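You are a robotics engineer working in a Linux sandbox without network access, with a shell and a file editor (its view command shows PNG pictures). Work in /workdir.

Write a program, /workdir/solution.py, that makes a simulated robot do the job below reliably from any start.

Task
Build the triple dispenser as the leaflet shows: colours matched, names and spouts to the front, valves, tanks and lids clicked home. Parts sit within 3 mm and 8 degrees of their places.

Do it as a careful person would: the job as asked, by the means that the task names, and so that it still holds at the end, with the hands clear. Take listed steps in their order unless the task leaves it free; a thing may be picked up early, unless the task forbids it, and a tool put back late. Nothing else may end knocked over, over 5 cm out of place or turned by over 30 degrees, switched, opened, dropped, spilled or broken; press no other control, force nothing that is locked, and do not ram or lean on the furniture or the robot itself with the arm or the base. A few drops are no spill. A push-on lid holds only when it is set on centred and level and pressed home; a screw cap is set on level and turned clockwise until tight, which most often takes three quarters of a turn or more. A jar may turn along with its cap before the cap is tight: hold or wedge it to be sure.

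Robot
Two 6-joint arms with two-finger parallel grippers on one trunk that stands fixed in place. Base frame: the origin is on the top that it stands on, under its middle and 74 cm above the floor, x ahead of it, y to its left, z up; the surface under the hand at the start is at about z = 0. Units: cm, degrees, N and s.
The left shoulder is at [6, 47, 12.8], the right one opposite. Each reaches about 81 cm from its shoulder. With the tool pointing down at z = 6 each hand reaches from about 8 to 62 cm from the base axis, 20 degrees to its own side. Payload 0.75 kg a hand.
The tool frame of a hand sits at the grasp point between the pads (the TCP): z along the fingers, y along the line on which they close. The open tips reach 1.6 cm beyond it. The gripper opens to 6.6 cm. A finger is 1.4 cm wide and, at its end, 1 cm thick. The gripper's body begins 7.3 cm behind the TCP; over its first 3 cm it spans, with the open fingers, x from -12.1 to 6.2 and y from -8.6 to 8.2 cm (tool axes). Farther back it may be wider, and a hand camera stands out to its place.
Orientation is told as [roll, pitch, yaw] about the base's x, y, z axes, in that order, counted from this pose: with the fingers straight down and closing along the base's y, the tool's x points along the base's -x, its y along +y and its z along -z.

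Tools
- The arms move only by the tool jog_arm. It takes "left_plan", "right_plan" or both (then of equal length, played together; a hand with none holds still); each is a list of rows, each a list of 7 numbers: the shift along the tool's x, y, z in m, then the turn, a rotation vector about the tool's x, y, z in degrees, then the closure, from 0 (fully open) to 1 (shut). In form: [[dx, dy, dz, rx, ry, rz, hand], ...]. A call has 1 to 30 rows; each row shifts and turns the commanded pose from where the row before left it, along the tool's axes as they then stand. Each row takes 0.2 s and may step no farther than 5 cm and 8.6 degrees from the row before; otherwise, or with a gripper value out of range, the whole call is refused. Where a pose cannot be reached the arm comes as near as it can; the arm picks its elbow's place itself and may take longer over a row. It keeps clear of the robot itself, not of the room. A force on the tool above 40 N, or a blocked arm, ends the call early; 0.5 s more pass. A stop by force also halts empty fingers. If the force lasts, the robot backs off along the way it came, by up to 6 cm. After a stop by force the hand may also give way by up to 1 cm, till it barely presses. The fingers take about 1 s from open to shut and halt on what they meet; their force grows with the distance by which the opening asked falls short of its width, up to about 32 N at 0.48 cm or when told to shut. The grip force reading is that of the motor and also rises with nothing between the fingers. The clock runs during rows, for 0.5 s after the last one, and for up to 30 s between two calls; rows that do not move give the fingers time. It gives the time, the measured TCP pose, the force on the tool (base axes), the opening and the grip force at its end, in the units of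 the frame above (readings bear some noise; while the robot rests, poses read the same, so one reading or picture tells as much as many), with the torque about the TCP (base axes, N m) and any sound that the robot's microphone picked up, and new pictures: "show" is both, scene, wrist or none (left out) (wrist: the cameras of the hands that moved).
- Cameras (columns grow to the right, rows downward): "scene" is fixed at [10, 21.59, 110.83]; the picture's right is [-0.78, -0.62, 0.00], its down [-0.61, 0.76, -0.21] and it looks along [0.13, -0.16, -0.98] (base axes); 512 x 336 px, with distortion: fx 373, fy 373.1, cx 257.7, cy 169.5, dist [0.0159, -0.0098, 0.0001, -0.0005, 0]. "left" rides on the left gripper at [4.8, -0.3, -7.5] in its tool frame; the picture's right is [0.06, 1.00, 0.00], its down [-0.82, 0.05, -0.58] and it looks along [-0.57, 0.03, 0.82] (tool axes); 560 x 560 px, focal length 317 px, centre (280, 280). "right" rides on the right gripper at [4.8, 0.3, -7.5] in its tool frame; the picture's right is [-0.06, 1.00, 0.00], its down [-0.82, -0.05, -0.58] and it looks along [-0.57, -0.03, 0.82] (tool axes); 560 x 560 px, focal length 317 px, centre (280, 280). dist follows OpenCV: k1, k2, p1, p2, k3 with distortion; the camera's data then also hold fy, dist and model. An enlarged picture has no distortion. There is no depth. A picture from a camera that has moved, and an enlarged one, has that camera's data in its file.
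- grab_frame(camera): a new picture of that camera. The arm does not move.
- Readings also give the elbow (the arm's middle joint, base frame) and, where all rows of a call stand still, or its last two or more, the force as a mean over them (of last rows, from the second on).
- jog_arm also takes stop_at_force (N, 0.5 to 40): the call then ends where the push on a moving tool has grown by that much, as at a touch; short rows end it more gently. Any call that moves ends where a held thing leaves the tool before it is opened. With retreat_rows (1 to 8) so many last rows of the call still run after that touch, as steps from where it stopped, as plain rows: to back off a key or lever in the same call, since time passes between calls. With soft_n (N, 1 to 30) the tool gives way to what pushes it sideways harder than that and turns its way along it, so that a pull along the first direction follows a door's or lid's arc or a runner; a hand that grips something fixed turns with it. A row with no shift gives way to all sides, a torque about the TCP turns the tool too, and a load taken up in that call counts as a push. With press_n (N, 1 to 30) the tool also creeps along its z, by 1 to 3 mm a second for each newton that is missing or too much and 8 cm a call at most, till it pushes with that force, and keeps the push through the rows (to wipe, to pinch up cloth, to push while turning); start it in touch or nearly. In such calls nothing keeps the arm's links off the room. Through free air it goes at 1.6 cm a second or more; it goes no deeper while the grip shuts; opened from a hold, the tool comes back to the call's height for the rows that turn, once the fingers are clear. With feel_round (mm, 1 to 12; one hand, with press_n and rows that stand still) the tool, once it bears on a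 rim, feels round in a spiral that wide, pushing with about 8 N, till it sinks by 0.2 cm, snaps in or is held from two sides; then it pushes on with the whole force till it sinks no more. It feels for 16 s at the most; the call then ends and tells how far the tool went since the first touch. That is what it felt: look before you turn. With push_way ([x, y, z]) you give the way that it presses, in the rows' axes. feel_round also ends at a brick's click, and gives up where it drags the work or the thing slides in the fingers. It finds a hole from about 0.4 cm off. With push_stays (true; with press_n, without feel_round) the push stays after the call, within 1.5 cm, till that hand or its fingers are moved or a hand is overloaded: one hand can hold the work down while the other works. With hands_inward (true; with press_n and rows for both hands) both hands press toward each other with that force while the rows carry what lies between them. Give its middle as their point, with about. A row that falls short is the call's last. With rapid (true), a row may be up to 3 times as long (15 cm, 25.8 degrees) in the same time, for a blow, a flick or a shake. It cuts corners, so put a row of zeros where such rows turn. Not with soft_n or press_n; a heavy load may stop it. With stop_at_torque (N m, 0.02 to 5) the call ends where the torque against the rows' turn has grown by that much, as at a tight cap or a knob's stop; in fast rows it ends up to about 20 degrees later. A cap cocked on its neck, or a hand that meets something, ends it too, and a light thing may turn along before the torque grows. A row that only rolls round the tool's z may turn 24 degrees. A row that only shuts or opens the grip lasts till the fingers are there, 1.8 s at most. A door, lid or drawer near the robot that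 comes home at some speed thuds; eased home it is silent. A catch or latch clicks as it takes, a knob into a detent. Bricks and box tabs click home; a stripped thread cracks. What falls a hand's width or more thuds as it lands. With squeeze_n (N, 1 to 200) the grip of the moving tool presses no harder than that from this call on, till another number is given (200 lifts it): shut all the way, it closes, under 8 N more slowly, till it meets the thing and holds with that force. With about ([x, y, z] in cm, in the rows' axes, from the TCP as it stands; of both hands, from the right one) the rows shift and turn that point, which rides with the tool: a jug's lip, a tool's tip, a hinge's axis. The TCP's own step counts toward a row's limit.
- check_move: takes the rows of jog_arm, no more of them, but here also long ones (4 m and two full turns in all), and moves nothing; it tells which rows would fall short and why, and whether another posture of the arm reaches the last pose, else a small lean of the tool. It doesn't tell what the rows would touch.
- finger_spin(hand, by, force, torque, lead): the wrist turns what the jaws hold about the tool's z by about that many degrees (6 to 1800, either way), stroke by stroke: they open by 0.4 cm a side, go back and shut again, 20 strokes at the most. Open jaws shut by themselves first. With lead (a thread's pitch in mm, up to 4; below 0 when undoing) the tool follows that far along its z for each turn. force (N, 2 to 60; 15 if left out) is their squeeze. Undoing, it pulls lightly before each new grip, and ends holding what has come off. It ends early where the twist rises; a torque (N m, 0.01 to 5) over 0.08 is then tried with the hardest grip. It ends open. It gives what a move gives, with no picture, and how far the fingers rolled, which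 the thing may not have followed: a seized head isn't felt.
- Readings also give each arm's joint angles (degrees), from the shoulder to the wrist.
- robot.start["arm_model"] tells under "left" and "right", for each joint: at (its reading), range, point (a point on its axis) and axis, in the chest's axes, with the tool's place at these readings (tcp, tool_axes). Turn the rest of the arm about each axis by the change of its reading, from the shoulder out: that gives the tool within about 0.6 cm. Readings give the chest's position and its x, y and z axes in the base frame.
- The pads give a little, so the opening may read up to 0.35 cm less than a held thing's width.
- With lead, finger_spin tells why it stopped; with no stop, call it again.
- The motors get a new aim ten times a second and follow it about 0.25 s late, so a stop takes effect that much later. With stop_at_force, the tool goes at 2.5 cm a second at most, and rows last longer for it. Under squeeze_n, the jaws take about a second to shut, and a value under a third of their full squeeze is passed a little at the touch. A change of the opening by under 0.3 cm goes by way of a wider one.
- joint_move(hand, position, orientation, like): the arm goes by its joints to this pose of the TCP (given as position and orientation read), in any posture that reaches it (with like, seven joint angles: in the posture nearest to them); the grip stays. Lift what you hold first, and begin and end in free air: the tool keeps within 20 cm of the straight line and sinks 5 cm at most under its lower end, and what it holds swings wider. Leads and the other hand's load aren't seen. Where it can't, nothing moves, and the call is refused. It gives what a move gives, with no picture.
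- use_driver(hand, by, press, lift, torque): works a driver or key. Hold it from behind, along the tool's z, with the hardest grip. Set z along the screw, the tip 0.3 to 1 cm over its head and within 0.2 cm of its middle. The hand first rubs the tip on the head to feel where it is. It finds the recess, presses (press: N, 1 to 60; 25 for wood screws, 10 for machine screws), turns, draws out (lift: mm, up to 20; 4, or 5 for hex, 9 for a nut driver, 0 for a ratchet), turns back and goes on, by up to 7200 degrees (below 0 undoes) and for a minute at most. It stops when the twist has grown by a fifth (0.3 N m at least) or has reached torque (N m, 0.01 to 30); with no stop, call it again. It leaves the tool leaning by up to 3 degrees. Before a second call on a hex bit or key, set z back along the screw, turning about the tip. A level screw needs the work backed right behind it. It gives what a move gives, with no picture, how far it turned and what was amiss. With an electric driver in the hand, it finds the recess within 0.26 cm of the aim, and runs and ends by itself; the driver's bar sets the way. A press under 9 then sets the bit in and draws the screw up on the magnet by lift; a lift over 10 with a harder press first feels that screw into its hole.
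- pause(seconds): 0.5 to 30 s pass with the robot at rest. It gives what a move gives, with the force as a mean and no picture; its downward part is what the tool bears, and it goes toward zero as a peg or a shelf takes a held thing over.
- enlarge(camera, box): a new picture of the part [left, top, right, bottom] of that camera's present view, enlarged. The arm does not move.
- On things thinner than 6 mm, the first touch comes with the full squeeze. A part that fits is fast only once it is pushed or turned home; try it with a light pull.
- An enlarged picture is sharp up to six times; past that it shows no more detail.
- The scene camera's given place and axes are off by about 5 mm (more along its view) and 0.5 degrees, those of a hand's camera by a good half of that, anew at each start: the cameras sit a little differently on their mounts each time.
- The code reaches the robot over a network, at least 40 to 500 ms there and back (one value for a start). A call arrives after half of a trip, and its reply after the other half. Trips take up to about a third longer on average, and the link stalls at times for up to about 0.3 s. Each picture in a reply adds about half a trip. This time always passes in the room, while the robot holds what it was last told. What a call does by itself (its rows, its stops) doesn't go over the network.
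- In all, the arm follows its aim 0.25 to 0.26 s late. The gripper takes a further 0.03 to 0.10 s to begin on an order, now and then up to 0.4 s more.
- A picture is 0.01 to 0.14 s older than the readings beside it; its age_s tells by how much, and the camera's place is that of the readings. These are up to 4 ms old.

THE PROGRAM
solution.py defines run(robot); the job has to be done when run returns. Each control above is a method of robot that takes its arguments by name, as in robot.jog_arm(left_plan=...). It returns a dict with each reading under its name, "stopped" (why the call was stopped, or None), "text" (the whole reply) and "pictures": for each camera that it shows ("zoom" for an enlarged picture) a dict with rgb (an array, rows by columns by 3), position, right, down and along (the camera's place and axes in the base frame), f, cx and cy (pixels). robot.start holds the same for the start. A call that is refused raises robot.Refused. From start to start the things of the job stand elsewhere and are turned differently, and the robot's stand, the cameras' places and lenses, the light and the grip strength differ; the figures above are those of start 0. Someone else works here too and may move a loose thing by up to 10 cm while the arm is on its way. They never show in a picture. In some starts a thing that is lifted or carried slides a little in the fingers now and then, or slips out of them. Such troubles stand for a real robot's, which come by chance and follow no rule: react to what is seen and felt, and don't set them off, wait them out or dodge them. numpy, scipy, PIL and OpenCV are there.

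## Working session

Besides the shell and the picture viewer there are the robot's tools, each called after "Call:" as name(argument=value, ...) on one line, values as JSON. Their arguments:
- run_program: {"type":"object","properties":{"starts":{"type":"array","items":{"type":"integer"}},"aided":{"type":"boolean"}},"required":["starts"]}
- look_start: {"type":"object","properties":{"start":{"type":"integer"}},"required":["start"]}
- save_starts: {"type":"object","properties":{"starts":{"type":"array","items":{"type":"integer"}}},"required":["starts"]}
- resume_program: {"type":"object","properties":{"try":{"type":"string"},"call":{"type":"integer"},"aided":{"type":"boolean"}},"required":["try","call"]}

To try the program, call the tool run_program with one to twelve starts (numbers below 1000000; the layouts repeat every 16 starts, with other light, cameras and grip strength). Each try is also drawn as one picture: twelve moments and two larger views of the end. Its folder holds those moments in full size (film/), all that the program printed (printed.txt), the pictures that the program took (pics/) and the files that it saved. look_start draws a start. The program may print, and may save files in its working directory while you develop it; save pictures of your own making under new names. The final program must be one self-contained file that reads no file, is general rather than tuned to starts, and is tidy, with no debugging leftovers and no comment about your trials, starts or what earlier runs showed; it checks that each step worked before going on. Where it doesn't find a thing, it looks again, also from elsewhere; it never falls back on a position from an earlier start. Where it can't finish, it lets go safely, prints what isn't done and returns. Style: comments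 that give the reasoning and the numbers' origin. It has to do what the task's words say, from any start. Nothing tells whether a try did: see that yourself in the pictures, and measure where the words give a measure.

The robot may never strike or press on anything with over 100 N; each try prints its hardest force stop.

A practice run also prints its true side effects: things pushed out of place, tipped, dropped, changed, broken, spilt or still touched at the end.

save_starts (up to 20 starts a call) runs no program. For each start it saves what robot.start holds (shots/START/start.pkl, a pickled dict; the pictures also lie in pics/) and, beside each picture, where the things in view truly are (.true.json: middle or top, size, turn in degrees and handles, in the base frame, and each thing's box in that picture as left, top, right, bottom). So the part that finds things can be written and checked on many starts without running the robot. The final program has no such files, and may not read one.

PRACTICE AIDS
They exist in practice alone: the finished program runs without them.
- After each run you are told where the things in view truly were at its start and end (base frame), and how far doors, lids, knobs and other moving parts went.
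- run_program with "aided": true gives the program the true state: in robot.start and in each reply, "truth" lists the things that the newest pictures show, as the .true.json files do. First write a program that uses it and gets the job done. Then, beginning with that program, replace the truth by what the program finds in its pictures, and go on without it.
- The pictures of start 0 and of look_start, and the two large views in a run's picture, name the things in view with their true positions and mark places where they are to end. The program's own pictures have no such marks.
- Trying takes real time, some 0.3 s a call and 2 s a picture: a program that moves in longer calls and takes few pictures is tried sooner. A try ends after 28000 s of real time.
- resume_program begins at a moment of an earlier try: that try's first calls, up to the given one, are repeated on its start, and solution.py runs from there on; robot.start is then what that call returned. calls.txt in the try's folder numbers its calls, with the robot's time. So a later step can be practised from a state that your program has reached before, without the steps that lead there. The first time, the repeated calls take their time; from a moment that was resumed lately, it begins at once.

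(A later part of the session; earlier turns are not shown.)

```bash
cd /workdir; cat src/60_plan.py src/70_scene.py
```

```text
# ---------------------------------------------------------------------------
# Planning: where a hand fits, how it takes a part, and the way there.
# ---------------------------------------------------------------------------

TIP = 1.6          # the finger tips reach this far beyond the TCP


@functools.cache
def hand_points(opening):
    """Points all over the hand, in the tool's axes; the sizes come from the
    task's description and from pictures of the other hand."""
    def skin(xs, ys, zs, spacing):
        grid = np.stack(np.meshgrid(*[np.linspace(a, b, int(abs(b - a) / spacing) + 2) for a, b in (xs, ys, zs)]), -1)
        keep = np.ones(grid.shape[:3], bool)
        keep[1:-1, 1:-1, 1:-1] = False
        return grid[keep]

    points = [skin(both(2.5), both(8.5), (-10.4, -7.4), 2.2),          # finger rail
              skin((4, 6.3), both(1.2), (-9.7, -7.4), 2),              # camera
              skin((-12.5, -6.5), both(2.7), (-14.5, -9.6), 2.5),      # block opposite the camera
              skin((-4.3, 3.5), both(3.5), (-23, -10.4), 3)]           # wrist
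    for z in np.r_[np.arange(TIP, -2, -0.6), -3, -3.9, -4.7, -5.6, -6.5]:
        half, outer = (np.interp(-z, (-TIP, 1.5, 3, 3.9, 4.7, 7), sizes)
                       for sizes in ((0.7, 1.35, 2.1, 3, 3.1, 2.1), (1, 1.5, 2.1, 2.7, 3, 3)))
        points.append([(x, side * (opening / 2 + y), z) for x in (-half, 0, half) for y in (0.1, outer) for side in (-1, 1)])
    return np.concatenate(points)


class Room:
    """The things that an arm has to keep clear of. `guard` gives the added cost
    of a hand's pose for coming close to the robot itself."""

    FAR = 4.0

    def __init__(self, things, guard):
        self.solids, self.guard = [], guard
        for thing in things:
            for solid in thing.solids:
                corners, normals = apply(thing.pose, solid.corners), solid.planes[:, :3] @ thing.pose[:3, :3].T
                self.solids.append((corners.min(0), corners.max(0), normals, solid.planes[:, 3] - normals @ thing.pose[:3, 3]))
        self.low, self.high = (np.array([solid[k] for solid in self.solids]) for k in (0, 1))

    def distance(self, points, radius=0.0):
        """How near balls round these points come to any thing, up to FAR."""
        least, margin = self.FAR, self.FAR + radius
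        for k in np.flatnonzero(((points.max(0) > self.low - margin) & (points.min(0) < self.high + margin)).all(1)):
            low, high, normals, offsets = self.solids[k]
            near = points[((points > low - margin) & (points < high + margin)).all(1)]
            if len(near):
                least = min(least, (near @ normals.T + offsets).max(1).min() - radius)
        return least

    def clearance(self, q, side, points):
        """The least distance of the arm, with these points on its tool, from
        any thing, and the height of the lowest of the points."""
        _, shoulder, elbow, wrist, _, _, tool = links(q, side)
        points = apply(tool, points)
        limbs = np.r_[np.linspace(shoulder[:3, 3], elbow[:3, 3], 7)[4:], np.linspace(elbow[:3, 3], wrist[:3, 3], 8)]
        return min(self.distance(points), self.distance(limbs, 3.5)), points[:, 2].min()


def posture_cost(q):
    """How awkward a posture is, or infinity outside the range that is used:
    the joints' limits less a margin, with elbow and wrist kept well bent."""
    if q is None or (q < (-120, -90, 27, -110, 20, -169)).any() or (q > (120, 66, 165, 110, 120, 169)).any():
        return np.inf
    return max(0, 48 - q[2]) / 12 + max(0, 40 - q[4]) / 15 + max(0, abs(q[5]) - 150) / 15


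def lifted(pose, height, side):
    """The joints that hold the tool this much higher. Where that is out of
    reach, the hand leans back towards its shoulder just as far as needed."""
    outward = (pose[:3, 3] - SHOULDERS[side]) * (1, 1, 0)
    axis = np.cross(outward, (0, 0, 1)) / norm(outward)
    for lean in range(0, 64, 4):
        q = inverse(frame(pose[:3, 3] + (0, 0, height), rot(axis * lean) @ pose[:3, :3]), side)
        if q is not None and q[2] > 24 and q[4] < 123:
            return q
    return None


# Carried things pass over the tallest loose part (8 cm), wherever it may have been moved.
CRUISE = 9.5


def find_path(room, side, start, goal, points):
    """Joint waypoints from one pose to another: straight up, across, straight
    down. The crossing is at the lowest height that leaves room all round."""
    ends = []
    for pose in (start, goal):
        if inverse(pose, side) is None:
            return None
        needed = min(room.clearance(inverse(pose, side), side, points)[0] - 0.25, 0.6)
        ladder = []
        for height in np.arange(0, 32, 1.5):
            q = lifted(pose, height, side)
            if q is None or (ladder and np.abs(q - ladder[-1][0]).max() > 40):
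                break
            gap, lowest = room.clearance(q, side, points)
            if gap < needed:
                break
            ladder.append((q, lowest))
        ends.append(ladder)
    for level in np.arange(CRUISE, 34, 2.0):
        rungs = [next((k for k, (_, lowest) in enumerate(ladder) if lowest >= level), len(ladder) - 1) for ladder in ends]
        up, down = ([q for q, _ in ladder[:k + 1]] for ladder, k in zip(ends, rungs))
        if up and down:
            across = np.linspace(up[-1], down[-1], int(np.abs(down[-1] - up[-1]) @ (0.5, 0.5, 0.4, 0.2, 0.2, 0.1)) + 2)
            if all(gap > 1.8 and lowest > CRUISE - 1 for gap, lowest in (room.clearance(q, side, points) for q in across)):
                return up[:0:-2][::-1] + down[:0:-2] + down[:1]
    return None


# How each kind of part is taken: its width between the fingers, the opening on
# the way down, how far behind the tips it is pinched and how high the tips are
# on it. The tips stay above the rim or the tank that the part goes into.
Hold = collections.namedtuple("Hold", "width opening depth height")
HOLDS = {"plate": Hold(1.4, 4.2, 0.65, 1.1), "valve": Hold(4.6, 6.6, 1.0, 1.2), "seal": Hold(2.6, 4.8, 0.35, 0.22),
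         "tank": Hold(4.8, 6.6, 1.2, 5.3), "strainer": Hold(4.7, 6.6, 0.45, 2.08), "lid": Hold(5.4, 6.6, 0.8, 0.55)}
# A plate is taken by its faces and a valve by its sides, clear of its push bar.
GRASP_YAWS = {"plate": (90, 270), "valve": (0, 180)}
TILTS = (0, -8, 8, -16, 16, -24, 24, -32, 32, -40, 40)
HOVER = 4.0        # a hand waits this far above a place to look at it

Move = collections.namedtuple("Move", "cost side tilt grasp goal")
NO_MOVE = Move(np.inf, None, None, None, None)


def grasp(kind, yaw, tilt):
    """The tool's pose in the part's axes; the hand tilts about the closing line."""
    hold = HOLDS[kind]
    height = hold.height + hold.depth * np.cos(np.radians(tilt)) + 0.7 * abs(np.sin(np.radians(tilt)))
    return shift(z=height) @ turn(z=yaw) @ turn(y=tilt) @ DOWN @ shift(z=hold.depth - TIP)


def station_cost(room, side, pose, opening, limit=np.inf):
    """The cost of bringing the hand straight down to a pose, or infinity from
    `limit` on. At the very end the tips are meant to come close to things."""
    points, cost, gap = hand_points(opening), 0.0, Room.FAR
    for height in (0, 1.1, HOVER):
        q = inverse(shift(z=height) @ pose, side)
        cost = max(cost, posture_cost(q))
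        if cost + 2.5 * max(0, 1.3 - gap) >= limit:
            return np.inf
        distance, lowest = room.clearance(q, side, points)
        gap = min(gap, distance if height else apply(pose, points[points[:, 2] < -2.5])[:, 2].min() - 0.6)
        if min(gap, distance) < 0.15 or lowest < -0.1:
            return np.inf
    return cost + 2.5 * max(0, 1.3 - gap)


def best_move(room, part, pose, goal, sides=tuple(SHOULDERS)):
    """The best way for one hand to take a part from a pose to a goal. A round
    part may be taken, and set down, with the hand turned any way."""
    opening, best = HOLDS[part.kind].opening, NO_MOVE
    groups = [[yaw] for yaw in GRASP_YAWS[part.kind]] if part.kind in GRASP_YAWS else [range(0, 360, 20)]
    for tilt, side, yaws in itertools.product(TILTS, sides, groups):
        cost = abs(tilt) / 12 + 1.5 * part.failures[side, tilt]
        if cost < best.cost:
            options = [grasp(part.kind, yaw, tilt) for yaw in yaws]
            setting, set_down = best_station(room, side, goal, options, opening, best.cost - cost)
            taking, taken = best_station(room, side, pose, options, opening, best.cost - cost - setting)
            if cost + setting + taking < best.cost:
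                best = Move(cost + setting + taking, side, tilt, taken, goal @ set_down @ inv(taken))
    return best


def best_station(room, side, pose, grasps, opening, limit):
    """The least cost under `limit` of holding a part at a pose, and which of these grasps has it."""
    best = np.inf, None
    for option in sorted(grasps, key=lambda option: turn_cost(pose @ option, side)):
        cost = turn_cost(pose @ option, side)
        if cost < min(limit, best[0]):
            cost += station_cost(room, side, pose @ option, opening, min(limit, best[0]) - cost)
        if cost < min(limit, best[0]):
            cost += room.guard(side, pose @ option)
        if cost < min(limit, best[0]):
            best = cost, option
    return best


def turn_cost(tool, side):
    """Other things being equal, the camera faces the shoulder, so the wrist turns least."""
    outward = (tool[:3, 3] - SHOULDERS[side])[:2]
    return 0.15 * (1 + tool[:2, 0] @ outward / norm(outward))


# Setting a part down on the way, and taking it anew, is worth this much awkwardness.
RELAY = 4.0


def best_relay(room, later, part, goal):
    """The move to a free place on the table from which a part best goes on to its
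    goal, with the cost of both moves. `later` is the room as it will be by then."""
    first, second = best_move(room, part, part.pose, part.pose).side, best_move(later, part, goal, goal).side
    if not (first and second):
        return NO_MOVE

    def bother(place):
        """A rough guess: arms work best 28 to 50 cm from their shoulders, and with room round the part."""
        reaches = [norm(place - SHOULDERS[side][:2]) for side in (first, second)]
        gap = later.distance(np.array([[*place, 0.5], [*place, 5]]), 4.0)
        return sum(max(0, reach - 50, 56 - 2 * reach) / 4 for reach in reaches) + 0.6 * (Room.FAR - gap) + 99 * (gap < 0.8)

    places, best = [], NO_MOVE
    for place in sorted(map(np.array, itertools.product(np.arange(13, 49, 1.5), np.arange(-27, 45, 1.5))), key=bother):
        if len(places) >= (5 if best.side else 15) or bother(place) > 50:
            break
        if all(norm(place - other) > 3.5 for other in places):
            places.append(place)
            x, y = place - SHOULDERS[second][:2]
            for yaw in range(0, 360, 90 if part.kind in GRASP_YAWS else 360):
                pose = shift(*place) @ turn(z=np.degrees(np.arctan2(y, x)) + yaw)
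                onward = best_move(later, part, pose, goal, [second]).cost + RELAY
                move = best_move(room, part, part.pose, pose, [first]) if onward < best.cost else NO_MOVE
                if move.cost + onward < best.cost:
                    best = move._replace(cost=move.cost + onward)
    return best


# ---------------------------------------------------------------------------
# The workbench: what is where, and moving and looking among it.
# ---------------------------------------------------------------------------

STEPS = ("plate", "valve", "seal", "tank", "strainer", "lid")    # the leaflet's steps 2 to 7
PLAIN = {"seal": "black", "strainer": "white"}                   # these fit any column
MIRROR = {"left": 1, "right": -1}


def tool_at(x, y, z, yaw=0.0, tilt=0.0):
    return shift(x, y, z) @ turn(z=yaw) @ turn(y=tilt) @ DOWN


class Bench:
    def __init__(self, robot):
        self.calibration = Calibration()
        self.arms = {side: Arm(robot, side, self.calibration) for side in SHOULDERS}
        self.eyes = {side: Eye(arm) for side, arm in self.arms.items()}
        self.surroundings = [Thing("robot", None, np.eye(4), robot_solids())]
        self.columns = {}       # colour -> y in the dispenser's axes
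        self.fitted = []        # parts on the dispenser, in its axes
        self.sightings = []     # all that ever looked like a part on the table
        self.loose = []         # those of them that are believed, the surest first
        self.held = None        # the part in a hand, in the tool's axes
        self.parked = set()
        self.guarded = {}

    def dispenser(self, parts, base=True):
        """The base with these fitted parts, as a list of one thing or none."""
        solids = base_solids(self.columns) if base and self.columns else []
        solids += [Solid(apply(part.pose, s.corners), s.colour, s.hole) for part in parts for s in part.solids]
        return [Thing("dispenser", None, self.calibration.base(), solids)] if solids else []

    def fixed(self):
        return self.surroundings + self.dispenser(self.fitted)

    def things(self, but=None):
        return self.fixed() + [part for part in self.loose if part is not but]

    def room(self, but=None, more=()):
        return Room(self.things(but) + list(more), self.guard)

    def guard(self, side, pose):
        """Within 21 cm of an arm's foot the robot is asked whether the hand may go
        there, and best with 0.7 cm to spare, since the aim runs ahead of the hand."""
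        towards = (SHOULDERS[side] - pose[:3, 3]) * (1, 1, 0)
        if norm(towards) > 21:
            return 0.0
        key = side, np.round(pose, 1).tobytes()
        if key not in self.guarded:
            self.guarded[key] = next((cost for spare, cost in ((0.7, 0.0), (0, 3.0))
                                      if self.arms[side].may_go(shift(*spare * towards / norm(towards)) @ pose)), np.inf)
        return self.guarded[key]

    def travel(self, side, goal):
        """Brings a hand to a pose by a clear way, with the other hand out of it."""
        for other in set(SHOULDERS) - {side} - self.parked:
            self.park(other)
        self.parked.discard(side)
        self.cross(side, goal)

    def park(self, side):
        self.cross(side, tool_at(27, 47 * MIRROR[side], 23))
        self.parked.add(side)

    def cross(self, side, goal):
        arm = self.arms[side]
        points = hand_points(round(arm.opening, 1))
        if self.held:
            points = np.r_[points, apply(self.held.pose, self.held.corners[::3])]
        path = find_path(self.room(), side, arm.pose(), goal, points)
        if path is None:
            raise Trouble("there is no clear way")
        arm.follow([q - self.calibration.offsets(side) for q in path])

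    def look_at(self, point, distance, sides, yaws=range(0, 360, 30), tilts=(0, -15, -30), dislike=lambda camera: 0.0):
        """Takes a picture with a point in the part of it that the fingers leave
        free, from the nearest vantage that suits. Gives the eye, or None."""
        room, best = self.room(), (np.inf, None, None)
        for side, yaw, tilt in itertools.product(sides, yaws, tilts):
            arm = self.arms[side]
            ray = self.eyes[side].view.rays(np.array([280.0, 115.0]))
            pose = tool_at(0, 0, 0, yaw, tilt)
            pose[:3, 3] = point - apply(pose @ arm.mount(), ray / norm(ray) * distance)
            q = inverse(pose, side)
            cost = posture_cost(q) + dislike(pose @ arm.mount())
            if cost < best[0]:
                cost += np.abs(q - arm.q).max() / 150 + (side in self.parked)
                gap, lowest = room.clearance(q, side, hand_points(6.6))
                if cost < best[0] and gap > 2 and lowest > 4:
                    best = cost, side, pose
        _, side, pose = best
        if side:
            self.travel(side, pose)
            self.eyes[side].look()
        return self.eyes.get(side)

    def calibrate(self, eye, least=80, view=None):
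        """Fits the dispenser in the eye's picture, and so learns where the hand
        truly is. Parts that have play in their places only hide other things."""
        fast = [part for part in self.fitted if SEATS[part.kind].clicks]
        slack = self.dispenser([part for part in self.fitted if part not in fast], base=False)
        others = eye.scene(self.loose + slack) + eye.fingers() + eye.carried(self.held)
        expect = eye.expectation(np.eye(4), True)
        fit = eye.fit(self.dispenser(fast)[0].solids, expect, MODEL_ERROR, others, view)
        good = fit.support > 0.55 and fit.hits >= least
        if good:
            self.calibration.update(expect, fit, MODEL_ERROR)
        return good

    def find_dispenser(self):
        for side, x, y in (("left", 26, 11), ("left", 32, 2), ("left", 32, 24), ("right", 28, -12), ("left", 20, 18)):
            self.travel(side, tool_at(x, y, 26))
            eye = self.eyes[side]
            eye.look()
            score, pose, order = eye.find_dispenser()
            if score > 1.7:
                self.calibration.state[Calibration.BASE] = *pose[:3, 3], heading(pose)
                self.columns = dict(zip(order, (PITCH, 0.0, -PITCH)))
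                if self.calibrate(eye, 200):
                    return eye
                self.columns = {}
        raise Trouble("the dispenser's base is not to be seen")

    def find_leaflet(self, eye):
        """It stands behind the dispenser and is about as tall as the hands are high."""
        poses = self.calibration.base() @ np.array([
            shift(x, y) @ turn(z=yaw) for yaw in range(-12, 13, 2) for x in np.arange(8, 32, 0.5) for y in range(-16, 17)])
        scores = eye.leaflet_scores(poses)
        middle = apply(self.calibration.base(), (20, 0, 0))
        for distance in (40, 46):
            eye = self.look_at(middle, distance, [eye.arm.side], yaws=(-30, 0, 30), tilts=(-30, -40),
                               dislike=lambda camera: abs(camera[1, 3] - middle[1]) / 5) or eye
            scores += eye.leaflet_scores(poses)
            if scores.max() > 12:
                self.surroundings.append(Thing("leaflet", None, poses[scores.argmax()], leaflet_solids()))
                return

    def calibrate_arm(self, side):
        """Three views with the wrist turned differently tell the joints' offsets apart."""
        middle = apply(self.calibration.base(), (-4, 0, 2))
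        for yaw, distance in ((20, 28), (80, 24), (-40, 23)):
            yaws = [-MIRROR[side] * (yaw + change) for change in (0, 15, 30)]
            eye = self.look_at(middle, distance, [side], yaws, dislike=lambda camera: 0.0)
            if eye:
                self.calibrate(eye)

    def survey(self, side):
        """Looks over one side of the table in overlapping strips."""
        eye, middle = self.eyes[side], self.calibration.state[1] + 11 * MIRROR[side]
        outer = 40 * MIRROR[side]
        for x, y, z, tilt in ((18, middle, 28, 0), (29, middle, 28, 0), (36, middle, 25, -16),
                              (42, outer, 27, -12), (32, outer, 30, 0), (20, outer * 0.85, 30, 0)):
            options = (tool_at(x, y + MIRROR[side] * more, z, 0, tilt) for more in range(0, 30, 3))
            pose = next((pose for pose in options if posture_cost(inverse(pose, side)) < 1.6), None)
            if pose is not None:
                self.travel(side, pose)
                eye.look()
                self.notice(eye)

    def notice(self, eye):
        """Adds the parts in the eye's picture to the sightings."""
        for seen in eye.spot(self.fixed()):
            part = next((part for part in self.sightings
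                         if str(part) == str(seen) and norm(part.middle() - seen.middle()) < 2), None)
            if part is None:
                self.sightings.append(seen)
                part = seen
            else:
                if seen.evidence > min(part.evidence, 25):
                    part.shift_to(seen.pose)
                part.evidence = max(part.evidence, seen.evidence + 0.3 * min(part.evidence, seen.evidence))
            if not part.front_known and seen.evidence > 15:
                eye.read_front(part, self.things(but=part))
        self.believe()

    def believe(self):
        """Keeps the surest sighting in each place. Stray patches of colour reach an
        evidence of about 14, so faint ones count only for parts that are still missing."""
        self.loose = []
        for part in sorted(self.sightings, key=lambda part: -part.evidence):
            wanted = (3 if part.kind in PLAIN else 1) - sum(str(other) == str(part) for other in self.fitted)
            missing = wanted > sum(str(other) == str(part) for other in self.loose)
            apart = all(norm((part.middle() - other.middle())[:2]) > 2.5 for other in self.loose)
            if apart and (missing or (wanted and part.evidence > 20)):
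                self.loose.append(part)

    def forget(self, part):
        """Drops a part from the table, with all else that was seen in its place."""
        self.sightings = [other for other in self.sightings
                          if other is not part and (other in self.loose or norm((other.middle() - part.middle())[:2]) > 2.5)]
        self.believe()
```

```bash
cd /workdir; cat src/80_job.py src/90_build.py src/99_run.py
```

```text
# ---------------------------------------------------------------------------
# The hands' work: taking a part, setting it down, and fitting it.
# ---------------------------------------------------------------------------

# Where each kind of part ends: its x and z in the dispenser's axes, the height
# over that at which it meets the rim or the stub that guides it, whether it
# clicks home, and whether that fit is close enough to need an enlarged picture.
Seat = collections.namedtuple("Seat", "x z entry clicks fine")
SEATS = {"plate": Seat(SLOT_X, FLOOR, SLOT_RIM, False, True), "valve": Seat(0, DECK, SOCKET_RIM, True, True),
         "seal": Seat(0, DECK + 3.6, 1.6, False, True), "tank": Seat(0, DECK + 3.6, 0.75, True, False),
         "strainer": Seat(0, DECK + 9.8, 1.8, False, False), "lid": Seat(0, DECK + 10.8, 2.0, True, False)}
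APPROACH = 3.3     # the careful descent begins this far above the entry
# Play and chamfer catch a part that is up to 0.17 cm off. After two misses, the aim goes round the place by this much.
DETOURS = ((0, 0), (0, 0), (0.14, 0), (-0.14, 0), (0, 0.14), (0, -0.14))


def pinch(kind):
    """The place between the pads where a part is held, in the tool's axes."""
    return shift(z=TIP - HOLDS[kind].depth)


class Hands(Bench):
    def __init__(self, robot):
        super().__init__(robot)
        self.clicked = collections.Counter()      # catches that hold, in each column

    def seat(self, kind, column):
        return shift(SEATS[kind].x, self.columns[column], SEATS[kind].z)

    def measure(self, eye, part, doubt):
        """Fits a loose part again in the eye's picture. As it stands on the table, this also tells the hand's height."""
        part.pose[2, 3] = 0
        expect, own = eye.expectation(part.pose, False), spread(doubt, doubt, 0.05, 0.3, 0.3, 8 * doubt)
        fit = eye.fit(part.solids, expect, own, eye.scene(self.things(but=part)) + eye.fingers())
        if fit.support < 0.55 or fit.hits < 15:
            self.forget(part)
            raise Trouble(f"the {part} is not where it was")
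        self.calibration.update(expect, fit, own + MODEL_ERROR * 4)
        part.shift_to(eye.arm.camera() @ fit.pose)

    def pick(self, part, move):
        side, hold = move.side, HOLDS[part.kind]
        arm, eye = self.arms[side], self.eyes[side]
        arm.closure = 1 - hold.opening / 6.6
        high = lifted(part.pose @ move.grasp, max(CRUISE + 0.5 - hold.height, HOVER + 2), side)
        self.travel(side, shift(z=HOVER) @ part.pose @ move.grasp if high is None else forward(high, side))
        # Someone may have moved the part, or put another beside it.
        eye.look()
        self.notice(eye)
        self.measure(eye, part, 0.7)
        if station_cost(self.room(but=part), side, part.pose @ move.grasp, hold.opening) == np.inf:
            raise Trouble(f"there is no room for the hand at the {part}")
        arm.line(shift(z=HOVER) @ part.pose @ move.grasp)
        eye.look()
        self.measure(eye, part, 0.25)
        goal, point = part.pose @ move.grasp, pinch(part.kind)[:3, 3]
        arm.approach(goal, point, 0.6)
        arm.lower(goal, point, 0.05, 0.6, 0.6)
        if arm.height(goal, point) > 0.45:
            raise Trouble(f"the fingers met something over the {part}")
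        arm.grip(0)
        if abs(arm.opening - hold.width) > 0.5:
            raise Trouble(f"the fingers did not close on the {part}")
        self.forget(part)
        # The pads centre and align the part; along them it stays as it stood.
        miss = untwist(inv(arm.pose() @ pinch(part.kind)) @ goal @ pinch(part.kind)) * (1, 0, 1, 0, 1, 0)
        part.pose = pinch(part.kind) @ twist(miss) @ inv(move.grasp @ pinch(part.kind))
        self.held, part.cov = part, np.zeros((6, 6))
        arm.line(shift(z=HOVER) @ arm.pose())
        eye.look()
        self.measure_held(eye, doubt=4)

    def measure_held(self, eye, view=None, doubt=1):
        """Fits the part in the hand, starting from where it last was. If it is
        not there, it has slid along the pads or pivoted on them, and is sought."""
        part, view, mount = self.held, view or eye.view, eye.arm.mount()
        others = eye.scene(self.things()) + eye.fingers()
        carry = adjoint(inv(part.pose) @ pinch(part.kind))

        def attempt(slip, doubt):
            cov = part.cov + carry @ spread(*np.multiply((0.04, 0.012, 0.035, 0.13, 0.4, 0.17), doubt)) @ carry.T
            pose = pinch(part.kind) @ twist(slip) @ inv(pinch(part.kind)) @ part.pose
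            return Fit(view, part.solids, inv(mount) @ pose, cov, others, reaches=(12, 8, 5, 3, 3))

        fit = attempt(np.zeros(6), doubt)
        if fit.support < 0.6:
            slips = itertools.product((-0.6, 0, 0.6), (0,), (0, 0.6), (0,), (-14, -7, 0, 7, 14), (0,))
            sought = max((attempt(np.array(slip), 6) for slip in slips), key=lambda fit: fit.hits * fit.support)
            fit = sought if sought.support > 0.7 and sought.hits > fit.hits else fit
        if fit.support > 0.4:
            part.pose, part.cov = mount @ fit.pose, fit.cov

    def sight(self, eye, enlarged=False):
        """Measures the dispenser and the held part in one picture, so that the camera's own errors cancel."""
        view = eye.zoom(apply(eye.arm.pose(), self.held.pose[:3, 3]), 4.2) if enlarged else eye.look()
        self.calibrate(eye, 40, view)
        self.measure_held(eye, view)

    def let_go(self, side):
        arm = self.arms[side]
        arm.grip(HOLDS[self.held.kind].opening)
        self.held = None
        arm.line(forward(lifted(arm.pose(), HOVER, side), side))

    def set_down(self, side, place):
        """Stands the held part on the table."""
        arm, part = self.arms[side], self.held
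        self.travel(side, shift(z=APPROACH) @ place @ inv(part.pose))
        self.eyes[side].look()
        self.measure_held(self.eyes[side])
        goal, foot = place @ inv(part.pose), part.pose[:3, 3]
        arm.approach(goal, foot, 0.9)
        arm.lower(goal, foot, -0.7, 0.35, 0.3)
        if arm.height(goal, foot) > 0.7:
            raise Trouble(f"something stands where the {part} was to be set down")
        standing = arm.pose() @ part.pose
        part.pose = shift(*standing[:2, 3]) @ turn(z=heading(standing))
        self.sightings.append(part)
        self.believe()
        self.let_go(side)

    def insert(self, side, column, place):
        """Brings the held part to its place, given in the dispenser's axes."""
        arm, eye, part = self.arms[side], self.eyes[side], self.held
        seat = SEATS[part.kind]

        def aim(detour=(0, 0)):
            """The tool's pose that seats the part, and the part's foot on the tool."""
            tool = self.calibration.base() @ place @ inv(part.pose)
            return shift(*apply(turn(z=heading(tool)), (*detour, 0))) @ tool, part.pose[:3, 3]

        def height():
            return arm.height(*aim())

        def start_over():
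            arm.line(shift(z=seat.entry + APPROACH + 1.3 - height()) @ arm.pose())
            arm.line(shift(z=seat.entry + APPROACH) @ aim()[0])

        def descend(detour):
            arm.approach(*aim(detour), seat.entry + 1)
            self.sight(eye, seat.fine)
            # Once the part is guided, steering would only lean on the column.
            free = arm.lower(*aim(detour), seat.entry - 0.1, 0.37, 0.6) and arm.lower(*aim(), 0.2, 0.4)
            stuck = height()
            if not free and stuck > 0.35 and arm.clicks < due:
                # On a chamfer it takes about 10 N to slide the part, and the wrist with it, into line.
                free = arm.press(aim()[1], lambda: height() < stuck - 0.15, 12) and arm.lower(*aim(), 0.2, 0.4)
            if free:
                arm.lower(*aim(), -0.5 if seat.clicks else 0.05, 0.2)

        self.travel(side, shift(z=seat.entry + APPROACH) @ aim()[0])
        before = arm.clicks - self.clicked[column]
        due = before + self.catches(column) + 1
        try:
            for attempt, detour in enumerate(DETOURS):
                self.sight(eye)
                if posture_cost(inverse(aim()[0], side)) == np.inf:
                    raise Trouble(f"the {part} has turned too far in the fingers")
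                error = arm.error(*aim())
                if norm(error[:2]) > 0.45 or norm(error[3:]) > 2:
                    start_over()
                    self.sight(eye)
                descend(detour)
                # A part that misses stands 0.5 cm high or more. One that is down but silent is left to the last press.
                if height() < 0.4 and (not seat.clicks or arm.press(aim()[1], lambda: arm.clicks >= due, 20)
                                       or (attempt and height() < 0.25)):
                    part.pose, part.column = place, column
                    self.fitted.append(part)
                    self.let_go(side)
                    return
                start_over()
            raise Trouble(f"the {part} does not go in")
        finally:
            self.clicked[column] = arm.clicks - before

    def catches(self, column):
        """How many of the parts fitted in a column should have clicked."""
        return sum(part.column == column and SEATS[part.kind].clicks for part in self.fitted)

    def press_lid(self, lid):
        """Presses on a lid with the shut fingers, which takes every catch below it home."""
        pose = self.calibration.base() @ lid.pose
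        room = Room(self.surroundings + self.dispenser([part for part in self.fitted if part.column != lid.column]), self.guard)
        move = best_move(room, lid, pose, pose)
        if not move.side:
            raise Trouble(f"no hand reaches the {lid}")
        arm, eye, tip = self.arms[move.side], self.eyes[move.side], np.array([0, 0, TIP])

        def goal():
            top = apply(self.calibration.base() @ lid.pose, (0, 0, 2.4))
            return frame(top, (pose @ move.grasp)[:3, :3]) @ shift(z=-TIP)

        self.travel(move.side, shift(z=APPROACH) @ goal())
        eye.look()
        self.calibrate(eye, 40)
        arm.grip(0)
        before = arm.clicks - self.clicked[lid.column]
        arm.approach(goal(), tip, 1)
        arm.lower(goal(), tip, -0.8, 0.25)
        arm.press(tip, lambda: self.clicks_owed() <= 0, 20)
        arm.line(shift(z=HOVER) @ arm.pose())
        arm.grip(6.6)
        self.clicked[lid.column] = arm.clicks - before

    def clicks_owed(self):
        return sum(map(self.catches, self.columns)) - sum(arm.clicks for arm in self.arms.values())


# ---------------------------------------------------------------------------
# The job.
# ---------------------------------------------------------------------------

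class Job(Hands):
    def look_round(self):
        self.find_leaflet(self.find_dispenser())
        for side in SHOULDERS:
            self.calibrate_arm(side)
            self.survey(side)

    def open_columns(self, kind):
        return [column for column in self.columns
                if not any(part.kind == kind and part.column == column for part in self.fitted)]

    def candidates(self, kind, column):
        """The loose parts that may go to this place."""
        parts = [part for part in self.loose if part.kind == kind and part.colour == PLAIN.get(kind, column)]
        return parts[:len(self.open_columns(kind)) if kind in PLAIN else 1]

    def search(self, kind):
        """Looks for missing parts: round where one was last, and then over the whole table."""
        def found():
            columns = self.open_columns(kind)
            parts = {part for column in columns for part in self.candidates(kind, column)}
            return sum(part.evidence > 15 for part in parts) >= len(columns)

        for yaws in ((-30, 0, 30), (150, 180, 210), (60, 90, 120), (240, 270, 300)):
            if not found() and self.last_place is not None:
                eye = self.look_at(self.last_place, 30, SHOULDERS, yaws)
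                if eye:
                    self.notice(eye)
        for side in sorted(SHOULDERS, key=lambda side: side in self.parked):
            if not found():
                self.survey(side)

    def find_front(self, part):
        """A plate's name shows only from the side, a valve's spout also from above."""
        tried = []

        def dislike(camera):
            way = camera[:3, 3] - part.middle()
            way /= norm(way)
            shallow = 20 * max(0, 0.55 - abs(way @ part.pose[:3, 0])) if part.kind == "plate" else 0
            return shallow + 5 * any(angle_between(way, other) < 20 for other in tried)

        while not part.front_known:
            eye = len(tried) < 4 and self.look_at(part.middle(), 21, SHOULDERS, tilts=(0, -20, 20, -35, 35), dislike=dislike)
            if not eye:
                raise Trouble(f"the front of the {part} is not to be seen")
            tried.append(eye.arm.camera()[:3, 3] - part.middle())
            self.notice(eye)
            if not part.front_known:
                self.measure(eye, part, 0.7)
                eye.read_front(part, self.things(but=part))

    def choose(self, kind):
        """The part and column to do next, with the direct move and a rough cost of going by the table instead."""
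        columns, options = self.open_columns(kind), {}
        for column in columns:
            goal = self.calibration.base() @ self.seat(kind, column)
            for part in self.candidates(kind, column):
                self.find_front(part)
                room = self.room(but=part)
                move = best_move(room, part, part.pose, goal)
                relay = np.inf
                if move.cost > RELAY and (part.relays < 2 or not move.side):
                    relay = RELAY + sum(best_move(room, part, pose, pose).cost for pose in (part.pose, goal)) / 2
                options[part, column] = min(move.cost, relay + 1, 99), move, relay
        if not options:
            raise Trouble(f"no {kind} is to be seen")
        parts = list(dict.fromkeys(part for part, _ in options))
        pairs = min(([pair for pair in zip(parts, order) if pair in options] for order in itertools.permutations(columns)),
                    key=lambda pairs: sum(options[pair][0] - 1000 for pair in pairs))
        # Keeping to one hand saves parking it.
        pair = min(pairs, key=lambda pair: options[pair][0] + 3 * (options[pair][1].side in self.parked))
        return *pair, *options[pair][1:]

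    def carry(self, part, move, column=None):
        """Makes a move: into a column, or else to a place on the table."""
        self.last_place = part.middle()
        place = inv(self.calibration.base()) @ move.goal
        try:
            self.pick(part, move)
            if column:
                self.insert(move.side, column, self.seat(part.kind, column) @ turn(z=heading(place)))
            else:
                part.relays += 1
                self.set_down(move.side, move.goal)
        except Trouble:
            part.failures[move.side, move.tilt] += part in self.loose or part is self.held
            self.recover(move.side)
            raise

    def recover(self, side):
        """Frees a hand after a trouble: a part that it still holds is stood on the table."""
        arm = self.arms[side]
        if self.held:
            arm.send(arm.still(3))
            if abs(arm.opening - HOLDS[self.held.kind].width) < 0.6:
                return self.put_aside(side)
            self.last_place, self.held = arm.pose()[:3, 3] * (1, 1, 0), None
        arm.grip(6.6)
        if arm.pose()[2, 3] < CRUISE:
            arm.line(forward(lifted(arm.pose(), HOVER + 2, side), side))

    def put_aside(self, side):
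        """Stands the held part on a free spot near where it came from. If that
        fails three times, it is lowered until it bears on whatever is below."""
        arm, part, room = self.arms[side], self.held, self.room()
        spots = (shift(*self.last_place[:2]) @ turn(z=bearing) @ shift(x=distance) @ turn(z=yaw)
                 for distance in range(0, 25, 4) for bearing in range(0, 360, 45 if distance else 360) for yaw in range(0, 360, 45))
        tried = []
        for spot in spots:
            tool = spot @ inv(part.pose)
            if (len(tried) < 3 and all(norm(spot[:2, 3] - other) > 3 for other in tried)
                    and room.distance(apply(spot, part.corners)) > 0.8
                    and station_cost(room, side, tool, HOLDS[part.kind].opening, 4) + self.guard(side, tool) < 4):
                tried.append(spot[:2, 3])
                try:
                    return self.set_down(side, spot)
                except Trouble as trouble:
                    print(f"Trying another spot: {trouble}.")
        foot = part.pose[:3, 3]
        arm.lower(shift(z=-apply(arm.pose(), foot)[2]) @ arm.pose(), foot, -0.5, 1.2)
        self.let_go(side)

    def advance(self, kind):
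        """Makes one move towards having all three parts of a kind in place."""
        self.search(kind)
        part, column, move, relay_cost = self.choose(kind)
        if relay_cost < move.cost:
            room = self.room(but=part)
            relay = best_relay(room, room, part, self.calibration.base() @ self.seat(kind, column))
            if relay.cost < move.cost:
                return self.carry(part, relay)
        if not move.side:
            raise Trouble(f"no hand can bring the {part} to its place")
        self.carry(part, move, column)

    def clear_the_way(self):
        """Strainers and lids close to the base are harder to reach once the tanks stand; those are moved first."""
        towers = self.dispenser([Thing(kind, column, self.seat(kind, column))
                                 for kind in ("tank", "lid") for column in self.columns], base=False)
        for part in [part for part in self.loose if part.kind in ("strainer", "lid")]:
            room, later = self.room(but=part), self.room(but=part, more=towers)
            if best_move(later, part, part.pose, part.pose).cost > best_move(room, part, part.pose, part.pose).cost + RELAY:
                column = part.colour if part.kind == "lid" else min(self.columns, key=lambda column: abs(self.columns[column]))
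                # The goal is taken a little high, clear of the towers, which only stand for what is to come.
                goal = self.calibration.base() @ shift(z=3) @ self.seat("lid", column)
                move = best_relay(room, later, part, goal)
                if move.side:
                    self.carry(part, move)

    def persist(self, action, done, tries):
        """Repeats an action until it is done, or has met with so many troubles."""
        while not done():
            try:
                action()
            except Trouble as trouble:
                tries -= 1
                if not tries or self.held:
                    raise
                print(f"Trying again: {trouble}.")

    def build(self):
        self.last_place = None
        self.look_round()
        for kind in STEPS:
            if kind == "tank":
                try:
                    self.clear_the_way()
                except Trouble as trouble:
                    print(f"Going on: {trouble}.")
            self.persist(lambda: self.advance(kind), lambda: not self.open_columns(kind), 8)
        for _ in range(3):
            for lid in sorted(self.fitted[-3:], key=lambda lid: self.clicked[lid.column]):
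                if self.clicks_owed() > 0:
                    self.press_lid(lid)

    def finish(self):
        """Lets go, takes both hands away and tells what is not done."""
        for side in set(SHOULDERS) - self.parked:
            try:
                self.recover(side)
                self.park(side)
            except Trouble as trouble:
                print(f"The {side} hand stays where it is: {trouble}.")
        undone = [f"{column} {kind}" for kind in STEPS for column in self.open_columns(kind)]
        if self.clicks_owed() > 0:
            undone.append(f"{self.clicks_owed()} of the catches")
        print("Not done: " + ", ".join(undone) + "." if undone or not self.columns else "The dispenser is built.")


def run(robot):
    job = Job(robot)
    try:
        job.build()
    except (Trouble, robot.Refused) as trouble:
        print(f"Giving up: {trouble}.")
    job.finish()
```

```bash
cd /workdir; cat dev/full.py dev/xl.py ed.py build.py
```

```text
# ---- development logging ----
import time, traceback
np.set_printoptions(precision=2, suppress=True, linewidth=190, floatmode='fixed')
DETAIL=open('detail.txt','w')
def log(*a): print(*a,file=DETAIL,flush=True)
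class S: clock=0; n=0; ctx=None; quiet=0; calls=0; reply={}; truth=[]; note=[]
def bgr(view): return np.clip(view.image[:,:,::-1]*160,0,255).astype(np.uint8).copy()
def overlay(view,fit):
    im=bgr(view)
    for s in fit.solids:
        Q=apply(fit.pose,s.corners)
        if Q[:,2].min()>.3 and s.colour: cv2.polylines(im,[(cv2.convexHull(view.pixels(Q).astype(np.float32))*16).astype(np.int32)],True,(0,0,255),1,cv2.LINE_AA,4)
    for t,ok in zip(fit.targets,fit.on_edge): cv2.circle(im,tuple(int(round(a)) for a in t),1,(0,255,255) if ok else (255,0,255),-1)
    return im
def wrapm(cls,name):
    def deco(f):
        old=getattr(cls,name); setattr(cls,name,lambda self,*a,**k: f(old,self,*a,**k))
    return deco
FITS=[]
@wrapm(Fit,'__init__')
def _(old,self,*a,**k): old(self,*a,**k); FITS.append(self); del FITS[:-40]
def show(tag,f):
    S.n+=1; cv2.imwrite('o%03d.jpg'%S.n,overlay(f.view,f),[1,80]); log('      fit',S.n,tag,'c%d'%S.calls,f.seen,'%.2f'%f.support,f.change,np.sqrt(np.diag(f.cov))[:3])
class Proxy:
    def __init__(s,r): s.r=r; s.start=r.start; s.Refused=r.Refused
    def __getattr__(s,n):
        def call(**k):
            r=getattr(s.r,n)(**k); S.calls+=1; S.truth=r.get('truth') or S.truth
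            if 'clock' in r: S.clock=r['clock']; S.reply=r
            if r.get('heard'): log('   HEARD',r['heard'],'c%d'%S.calls); S.note.append(r['heard'])
            if n=='jog_arm' and (r['stopped'] or 'short' in r['text']): log('   TEXT c%d'%S.calls,r['text'][:330].replace('\n',' | '))
            return r
        return call
@wrapm(Arm,'approach')
def _(old,self,goal,point,*a):
    S.ctx=goal,point; log('  approach',a,'from',-self.error(goal,point)); old(self,goal,point,*a)
@wrapm(Arm,'lower')
def _(old,self,goal,point,*a):
    S.ctx=goal,point; log('  lower',np.round(a,2),'from',-self.error(goal,point),'drag %.1f'%self.drag); r=old(self,goal,point,*a)
    if not r: log('  blocked')
    return r
@wrapm(Arm,'nudge')
def _(old,self,step):
    old(self,step); F=S.reply.get(self.side+'_mean force')
    log('    c%d'%(S.calls),-self.error(*S.ctx),'F',np.round(F,1),'step',step[:5])
@wrapm(Arm,'press')
def _(old,self,p,d,most):
    log('  press',most); r=old(self,p,d,most); log('  pressed',r)
    if most<20: S.note.append('wedge%d'%r)
    return r
@wrapm(Bench,'calibrate')
def _(old,self,*a): r=old(self,*a); show('base %s'%r,FITS[-1]); return r
@wrapm(Hands,'measure')
def _(old,self,eye,part,d):
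    try: old(self,eye,part,d)
    finally: show('table',FITS[-1])
@wrapm(Hands,'measure_held')
def _(old,self,eye,*a,**k):
    p=self.held.pose; del FITS[:]; old(self,eye,*a,**k); show('held',FITS[0])
    if len(FITS)>1: show('sought',max(FITS[1:],key=lambda f:f.hits*f.support)); S.note.append('sought')
    log('      held moved',untwist(inv(pinch(self.held.kind))@self.held.pose@inv(p)@pinch(self.held.kind)),'w',eye.arm.opening)
@wrapm(Hands,'sight')
def _(old,self,eye,*a):
    if not a: S.note.append('try')
    old(self,eye,*a)
@wrapm(Job,'look_round')
def _(old,self):
    old(self); print('base',self.calibration.state[:4],'n',len(self.loose),'least',round(self.loose[-1].evidence),'fronts?',sum(not p.front_known for p in self.loose),'t',S.clock)
    log('leaflet',[t.pose[:2,3] for t in self.surroundings[1:]])
    for p in self.sightings: log(p,p.pose[:3,3],round(heading(p.pose)),round(p.evidence),p.front_known,p in self.loose)
@wrapm(Job,'carry')
def _(old,self,part,move,column=None):
    S.note=[]; t0=S.clock; log('\n==',part,part.pose[:2,3],move.side,'tilt',move.tilt,'cost %.1f'%move.cost,'->',column or move.goal[:2,3],'t%.0f c%d'%(S.clock,S.calls),inverse(move.goal@move.grasp,move.side))
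    try: old(self,part,move,column)
    except Trouble as e: log('TROUBLE',e); raise
    if column:
        eye=self.eyes[move.side]; eye.look(); rest=[p for p in self.fitted if p is not part]; self.fitted=rest; self.calibrate(eye,40)
        f=eye.fit(part.solids,eye.expectation(part.pose,True),spread(.06,.06,.1,1,1,1),eye.scene(self.things())+eye.fingers()); show('placed',f); self.fitted=rest+[part]
        c=apply(self.calibration.base()@part.pose,(0,0,0)); T=[t for t in S.truth if part.kind in t['name'] and (part.kind!='tank' or 'lid' not in t['name']) and norm(np.array(t['centre'][:2])-c[:2])<3]
        line='%s %s%d %ds x%d %s s%.2f %s'%(part,move.side[0],move.tilt,S.clock-t0,S.note.count('try'),','.join(n for n in S.note if n!='try'),f.support,[(t['foot_top_z'][0],t['tilt']) for t in T])
        log('DONE',line,T)
        if S.note.count('try')>1 or 'pop' in str(S.note) or f.support<.6 or not VERBOSE<1: print(line)
VERBOSE=1
def run(robot):
    job=Job(Proxy(robot))
    try: job.build()
    except (Trouble, robot.Refused) as trouble: print(f"Giving up: {trouble}.")
    job.finish(); print('clicks',dict(job.clicked),'cpu %.0f'%time.process_time())
import numpy as np
class X:
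    def __init__(s,robot,side='left'): s.r=robot; s.side=side; s.p0=np.array(robot.start[side+'_position']); s.heard=''
    def go(s,rows,tag,still=2,quiet=False,**k):
        rows=rows+[(0,0,0,rows[-1][3])]*still; d=s.side
        r=s.r.jog_arm(**{d+'_plan':[[x/100,y/100,z/100,0,0,0,g] for x,y,z,g in rows]},**k); s.heard=r.get('heard') or ''; s.last=r
        if not quiet or s.heard: print(tag,np.round(r[d+'_position']-s.p0,2),np.round(r.get(d+'_mean force') or r[d+'_contact_force'],1),np.round(r[d+'_wrist_torque'],2),s.heard,(r['stopped'] or '')[:60])
        return r
def sub(f,a,b):
    f='/workdir/'+f; s=open(f).read(); assert s.count(a)==1,(f,s.count(a),a); open(f,'w').write(s.replace(a,b))
def between(f,a,b,new):
    f='/workdir/'+f; s=open(f).read(); assert s.count(a)==1,(f,s.count(a),a); i=s.index(a); j=s.index(b,i) if b else len(s); open(f,'w').write(s[:i]+new+s[j:])
import glob,sys
# usage: build.py [dev script] : src/*.py (without 9x files when a dev script is given) -> solution.py
files=sorted(glob.glob('/workdir/src/*.py'))
if len(sys.argv)>1: files=[f for f in files if not f.split('/')[-1].startswith('99')]+sys.argv[1:]
open('/workdir/solution.py','w').write(''.join(open(f).read() for f in files))
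compile(open('/workdir/solution.py').read(),'solution.py','exec')
```

```bash
cd /workdir; grep -n "== .*tank" -A75 runs/020_start5/detail.txt | sed -n 1,75p | cut -c1-200
```

```text
394:== blue tank [44.83 40.35] left tilt 0 cost 0.0 -> blue t549 c327 [-43.28  12.54  91.66   0.00  75.80  -3.60]
395-      fit 93 table c329 82 1.00 [ 0.06 -0.02 -0.06  0.10 -0.02  1.07] [0.02 0.02 0.04]
396-      fit 94 table c331 94 1.00 [ 0.04 -0.02 -0.05  0.09 -0.04 -0.17] [0.02 0.02 0.03]
397-  approach (0.6,) from [-0.06 -0.01  4.08 -0.07  0.07  0.09]
398-    c332 [-0.04 -0.05  3.21  0.01  0.15  0.12] F [0.70 0.40 2.40] step [ 0.05  0.62  0.90  0.06 -1.54]
399-    c333 [-0.13 -0.02  2.34 -0.00  0.16  0.09] F [0.90 0.10 2.30] step [ 0.00  0.58  0.95  0.12 -1.61]
400-    c334 [-0.03 -0.03  1.46 -0.03 -0.24  0.06] F [ 0.60 -0.40  2.00] step [ 0.00  0.75  0.73  0.11 -1.56]
401-    c335 [-0.02 -0.04  0.56 -0.04 -0.23  0.03] F [ 0.70 -0.40  2.50] step [ 0.00  0.78  0.68  0.08 -1.34]
402-  lower [0.05 0.60 0.60] from [-0.02 -0.04  0.56 -0.04 -0.23  0.03] drag 2.5
403-    c336 [ 0.00 -0.02 -0.02  0.04 -0.25  0.02] F [ 0.50 -0.40  2.50] step [ 0.00  0.49  0.36  0.07 -0.75]
404-      fit 95 held c339 134 1.00 [ 0.01 -0.03  0.02  0.06  0.06  0.05] [0.01 0.01 0.01]
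405-      held moved [-0.03 -0.03 -0.02 -0.04  0.08 -0.05] w 4.71
406-      fit 96 base True c341 147 0.88 [ 0.07  0.02  0.02 -0.03 -0.06 -0.08] [0.01 0.02 0.05]
407-      fit 97 held c341 108 0.90 [ 0.01 -0.00  0.00 -0.03 -0.09  0.05] [0.03 0.02 0.01]
408-      held moved [ 0.00 -0.00 -0.00 -0.00 -0.10 -0.05] w 4.71
409-  approach (1.75,) from [-0.04  0.02  4.06 -0.27 -0.01  0.24]
410-    c342 [ 0.13 -0.16  3.81 -0.37 -0.29  0.21] F [0.30 0.10 1.90] step [ 0.06  0.30  1.06  0.02 -1.30]
411-    c343 [ 0.02 -0.07  2.99 -0.31 -0.21  0.19] F [ 0.60 -0.80  1.70] step [-0.00  0.10  1.18  0.05 -1.04]
412-    c344 [-0.04 -0.03  2.46 -0.08  0.11  0.18] F [ 0.10 -0.40  1.80] step [-0.00  0.28  0.82  0.05 -0.90]
413-    c345 [-0.08 -0.00  1.77 -0.14  0.04 -0.25] F [ 0.50 -0.70  1.50] step [-0.00  0.23  1.04  0.08 -1.29]
414-      fit 98 base True c346 152 0.87 [ 0.02 -0.02 -0.01 -0.02  0.02 -0.01] [0.01 0.02 0.05]
415-      fit 99 held c346 109 0.89 [-0.03 -0.00  0.00 -0.02  0.19  0.05] [0.03 0.02 0.01]
416-      held moved [ 0.00 -0.00 -0.00  0.08  0.17 -0.05] w 4.71
417-  lower [0.65 0.37 0.60] from [-0.06 -0.00  1.73 -0.17  0.23 -0.22] drag 1.9
418-    c347 [-0.09 -0.00  1.40 -0.08  0.26 -0.21] F [0.40 0.10 1.90] step [ 0.00  0.17  0.48  0.06 -0.67]
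419-    c348 [ 0.06 -0.01  0.99 -0.02 -0.18  0.28] F [ 0.70 -0.30  1.90] step [-0.00  0.17  0.49  0.08 -0.71]
420-    c349 [ 0.01  0.03  0.72 -0.02 -0.18  0.27] F [ 0.50 -0.40  2.00] step [-0.00  0.14  0.46 -0.04 -0.54]
421-  lower [0.20 0.40] from [ 0.01  0.03  0.72 -0.02 -0.18  0.27] drag 1.9
422-    c350 [ 0.02  0.03  0.29 -0.02 -0.18  0.25] F [ 0.60 -0.40  2.10] step [-0.00  0.17  0.54  0.00 -0.71]
423-    c351 [ 0.01  0.03  0.22 -0.02 -0.18  0.25] F [ 0.10 -0.20  1.60] step [-0.00  0.04  0.11  0.00 -0.15]
424-  lower [-0.50  0.20] from [ 0.01  0.03  0.22 -0.02 -0.18  0.25] drag 1.9
425-    c352 [ 0.04  0.01  0.04 -0.08 -0.26  0.24] F [ 0.90 -0.40  3.40] step [ 0.00  0.09  0.26  0.00 -0.35]
426-   HEARD snap, pop c353
427-    c353 [ 0.00 -0.00 -0.07 -0.02 -0.18  0.24] F [-0.00 -0.20  6.90] step [ 0.00  0.09  0.26  0.00 -0.35]
428-    c354 [-0.01 -0.02 -0.07 -0.11 -0.12  0.24] F [-0.30  0.00  7.80] step [ 0.00 -0.05 -0.14 -0.00  0.19]
429-  blocked
430-  press 20
431-    c355 [ 0.01 -0.03 -0.08 -0.17 -0.20  0.03] F [ 0.80 -0.70 10.00] step [-0.00  0.24  0.21  0.00  0.01]
432-    c356 [-0.01 -0.02 -0.08 -0.11 -0.12  0.04] F [ 0.80 -0.40 11.20] step [-0.00  0.24  0.21  0.00  0.01]
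433-    c357 [-0.02 -0.02 -0.09 -0.11 -0.12  0.04] F [ 2.90 -2.80 17.40] step [-0.00  0.24  0.21  0.00  0.01]
434-    c358 [-0.03 -0.01 -0.10 -0.11 -0.12  0.03] F [ 3.20 -2.90 20.10] step [-0.00  0.24  0.21  0.00  0.01]
435-    c359 [-0.03 -0.00 -0.10 -0.11 -0.12  0.03] F [ 2.80 -2.50 21.40] step [-0.00  0.24  0.21  0.00  0.01]
436-    c360 [-0.03  0.01 -0.07 -0.11 -0.12  0.03] F [0.20 0.60 9.80] step [-0.01 -1.23 -0.93 -0.01 -0.11]
437-  pressed False
438-      fit 100 base True c363 152 0.88 [ 0.01  0.02  0.01 -0.01  0.05 -0.07] [0.01 0.02 0.05]
439-      fit 101 held c363 110 0.89 [ 0.03 -0.01 -0.00 -0.08 -0.21  0.04] [0.04 0.02 0.01]
440-      held moved [-0.01  0.00  0.00  0.00 -0.23 -0.04] w 4.71
441-  approach (1.75,) from [ 0.09 -0.07  4.04 -0.40 -0.27  0.05]
442-    c364 [-0.02 -0.01  3.26 -0.02 -0.00  0.53] F [0.60 0.00 1.10] step [-0.05  0.25  1.12 -0.01 -1.12]
443-    c365 [ 0.01 -0.03  2.59 -0.08 -0.07  0.11] F [ 0.40 -0.20  1.60] step [-0.00  0.24  1.12  0.04 -1.35]
444-    c366 [-0.03 -0.00  1.76 -0.09 -0.07  0.08] F [ 0.10 -0.40  1.60] step [-0.00  0.29  1.21  0.03 -1.45]
445-      fit 102 base True c367 153 0.84 [ 0.01 -0.01 -0.00 -0.01 -0.00  0.03] [0.01 0.02 0.05]
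446-      fit 103 held c367 107 0.89 [ 0.01 -0.00 -0.00 -0.01 -0.12  0.04] [0.04 0.02 0.01]
447-      held moved [-0.00  0.00  0.00 -0.04 -0.11 -0.04] w 4.71
448-  lower [0.65 0.37 0.60] from [-0.01  0.01  1.75 -0.20 -0.17  0.07] drag 1.6
449-    c368 [-0.01 -0.02  1.38 -0.12 -0.17  0.09] F [ 0.40 -0.50  1.80] step [-0.00  0.22  0.40  0.00 -0.54]
450-    c369 [-0.04  0.03  0.93 -0.13 -0.17  0.07] F [-0.00 -0.50  1.30] step [-0.00  0.21  0.43  0.03 -0.55]
451-    c370 [-0.02 -0.00  0.66 -0.13 -0.17  0.07] F [ 0.40 -0.70  1.40] step [-0.00  0.19  0.27  0.02 -0.44]
452-  lower [0.20 0.40] from [-0.02 -0.00  0.66 -0.13 -0.17  0.07] drag 1.6
453-    c371 [-0.00 -0.03  0.31 -0.13 -0.17  0.05] F [ 0.60 -0.50  1.50] step [ 0.00  0.18  0.54  0.00 -0.71]
454-    c372 [-0.00 -0.06  0.13 -0.13 -0.17  0.05] F [ 0.70 -0.70  1.50] step [ 0.00  0.05  0.15  0.00 -0.20]
455-  lower [-0.50  0.20] from [-0.00 -0.06  0.13 -0.13 -0.17  0.05] drag 1.6
456-    c373 [-0.00 -0.03 -0.02 -0.13 -0.17  0.04] F [ 1.00 -1.10  4.40] step [ 0.00  0.09  0.26  0.00 -0.35]
457-    c374 [-0.02 -0.03 -0.11 -0.13 -0.17  0.04] F [-0.60  0.70  6.00] step [-0.00  0.09  0.26  0.00 -0.35]
458-    c375 [-0.02 -0.03 -0.10 -0.13 -0.17  0.04] F [-0.90  1.00  3.80] step [ 0.00 -0.08 -0.21 -0.00  0.28]
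459-  blocked
460-  press 20
461-    c376 [-0.03 -0.03 -0.11 -0.13 -0.17  0.04] F [-0.60  0.60  5.00] step [0.00 0.24 0.21 0.00 0.00]
462-    c377 [-0.03 -0.03 -0.12 -0.13 -0.17  0.04] F [ 2.60 -1.90 13.90] step [0.00 0.24 0.21 0.00 0.00]
463-    c378 [-0.03 -0.02 -0.12 -0.13 -0.17  0.04] F [ 2.20 -2.10 15.10] step [0.00 0.24 0.21 0.00 0.00]
464-    c379 [-0.04 -0.02 -0.13 -0.13 -0.17  0.13] F [ 3.60 -2.20 18.10] step [0.00 0.24 0.21 0.00 0.00]
465-    c380 [-0.04 -0.01 -0.14 -0.13 -0.17  0.13] F [ 3.60 -2.50 21.00] step [0.00 0.24 0.21 0.00 0.00]
466-    c381 [-0.03 -0.01 -0.11 -0.13 -0.17  0.13] F [-0.80  0.80  9.20] step [ 0.00 -1.22 -0.93 -0.00 -0.11]
467-  pressed False
468-      fit 104 base True c384 223 0.67 [ 0.04  0.03 -0.03 -0.00 -0.04  0.02] [0.01 0.02 0.05]
```

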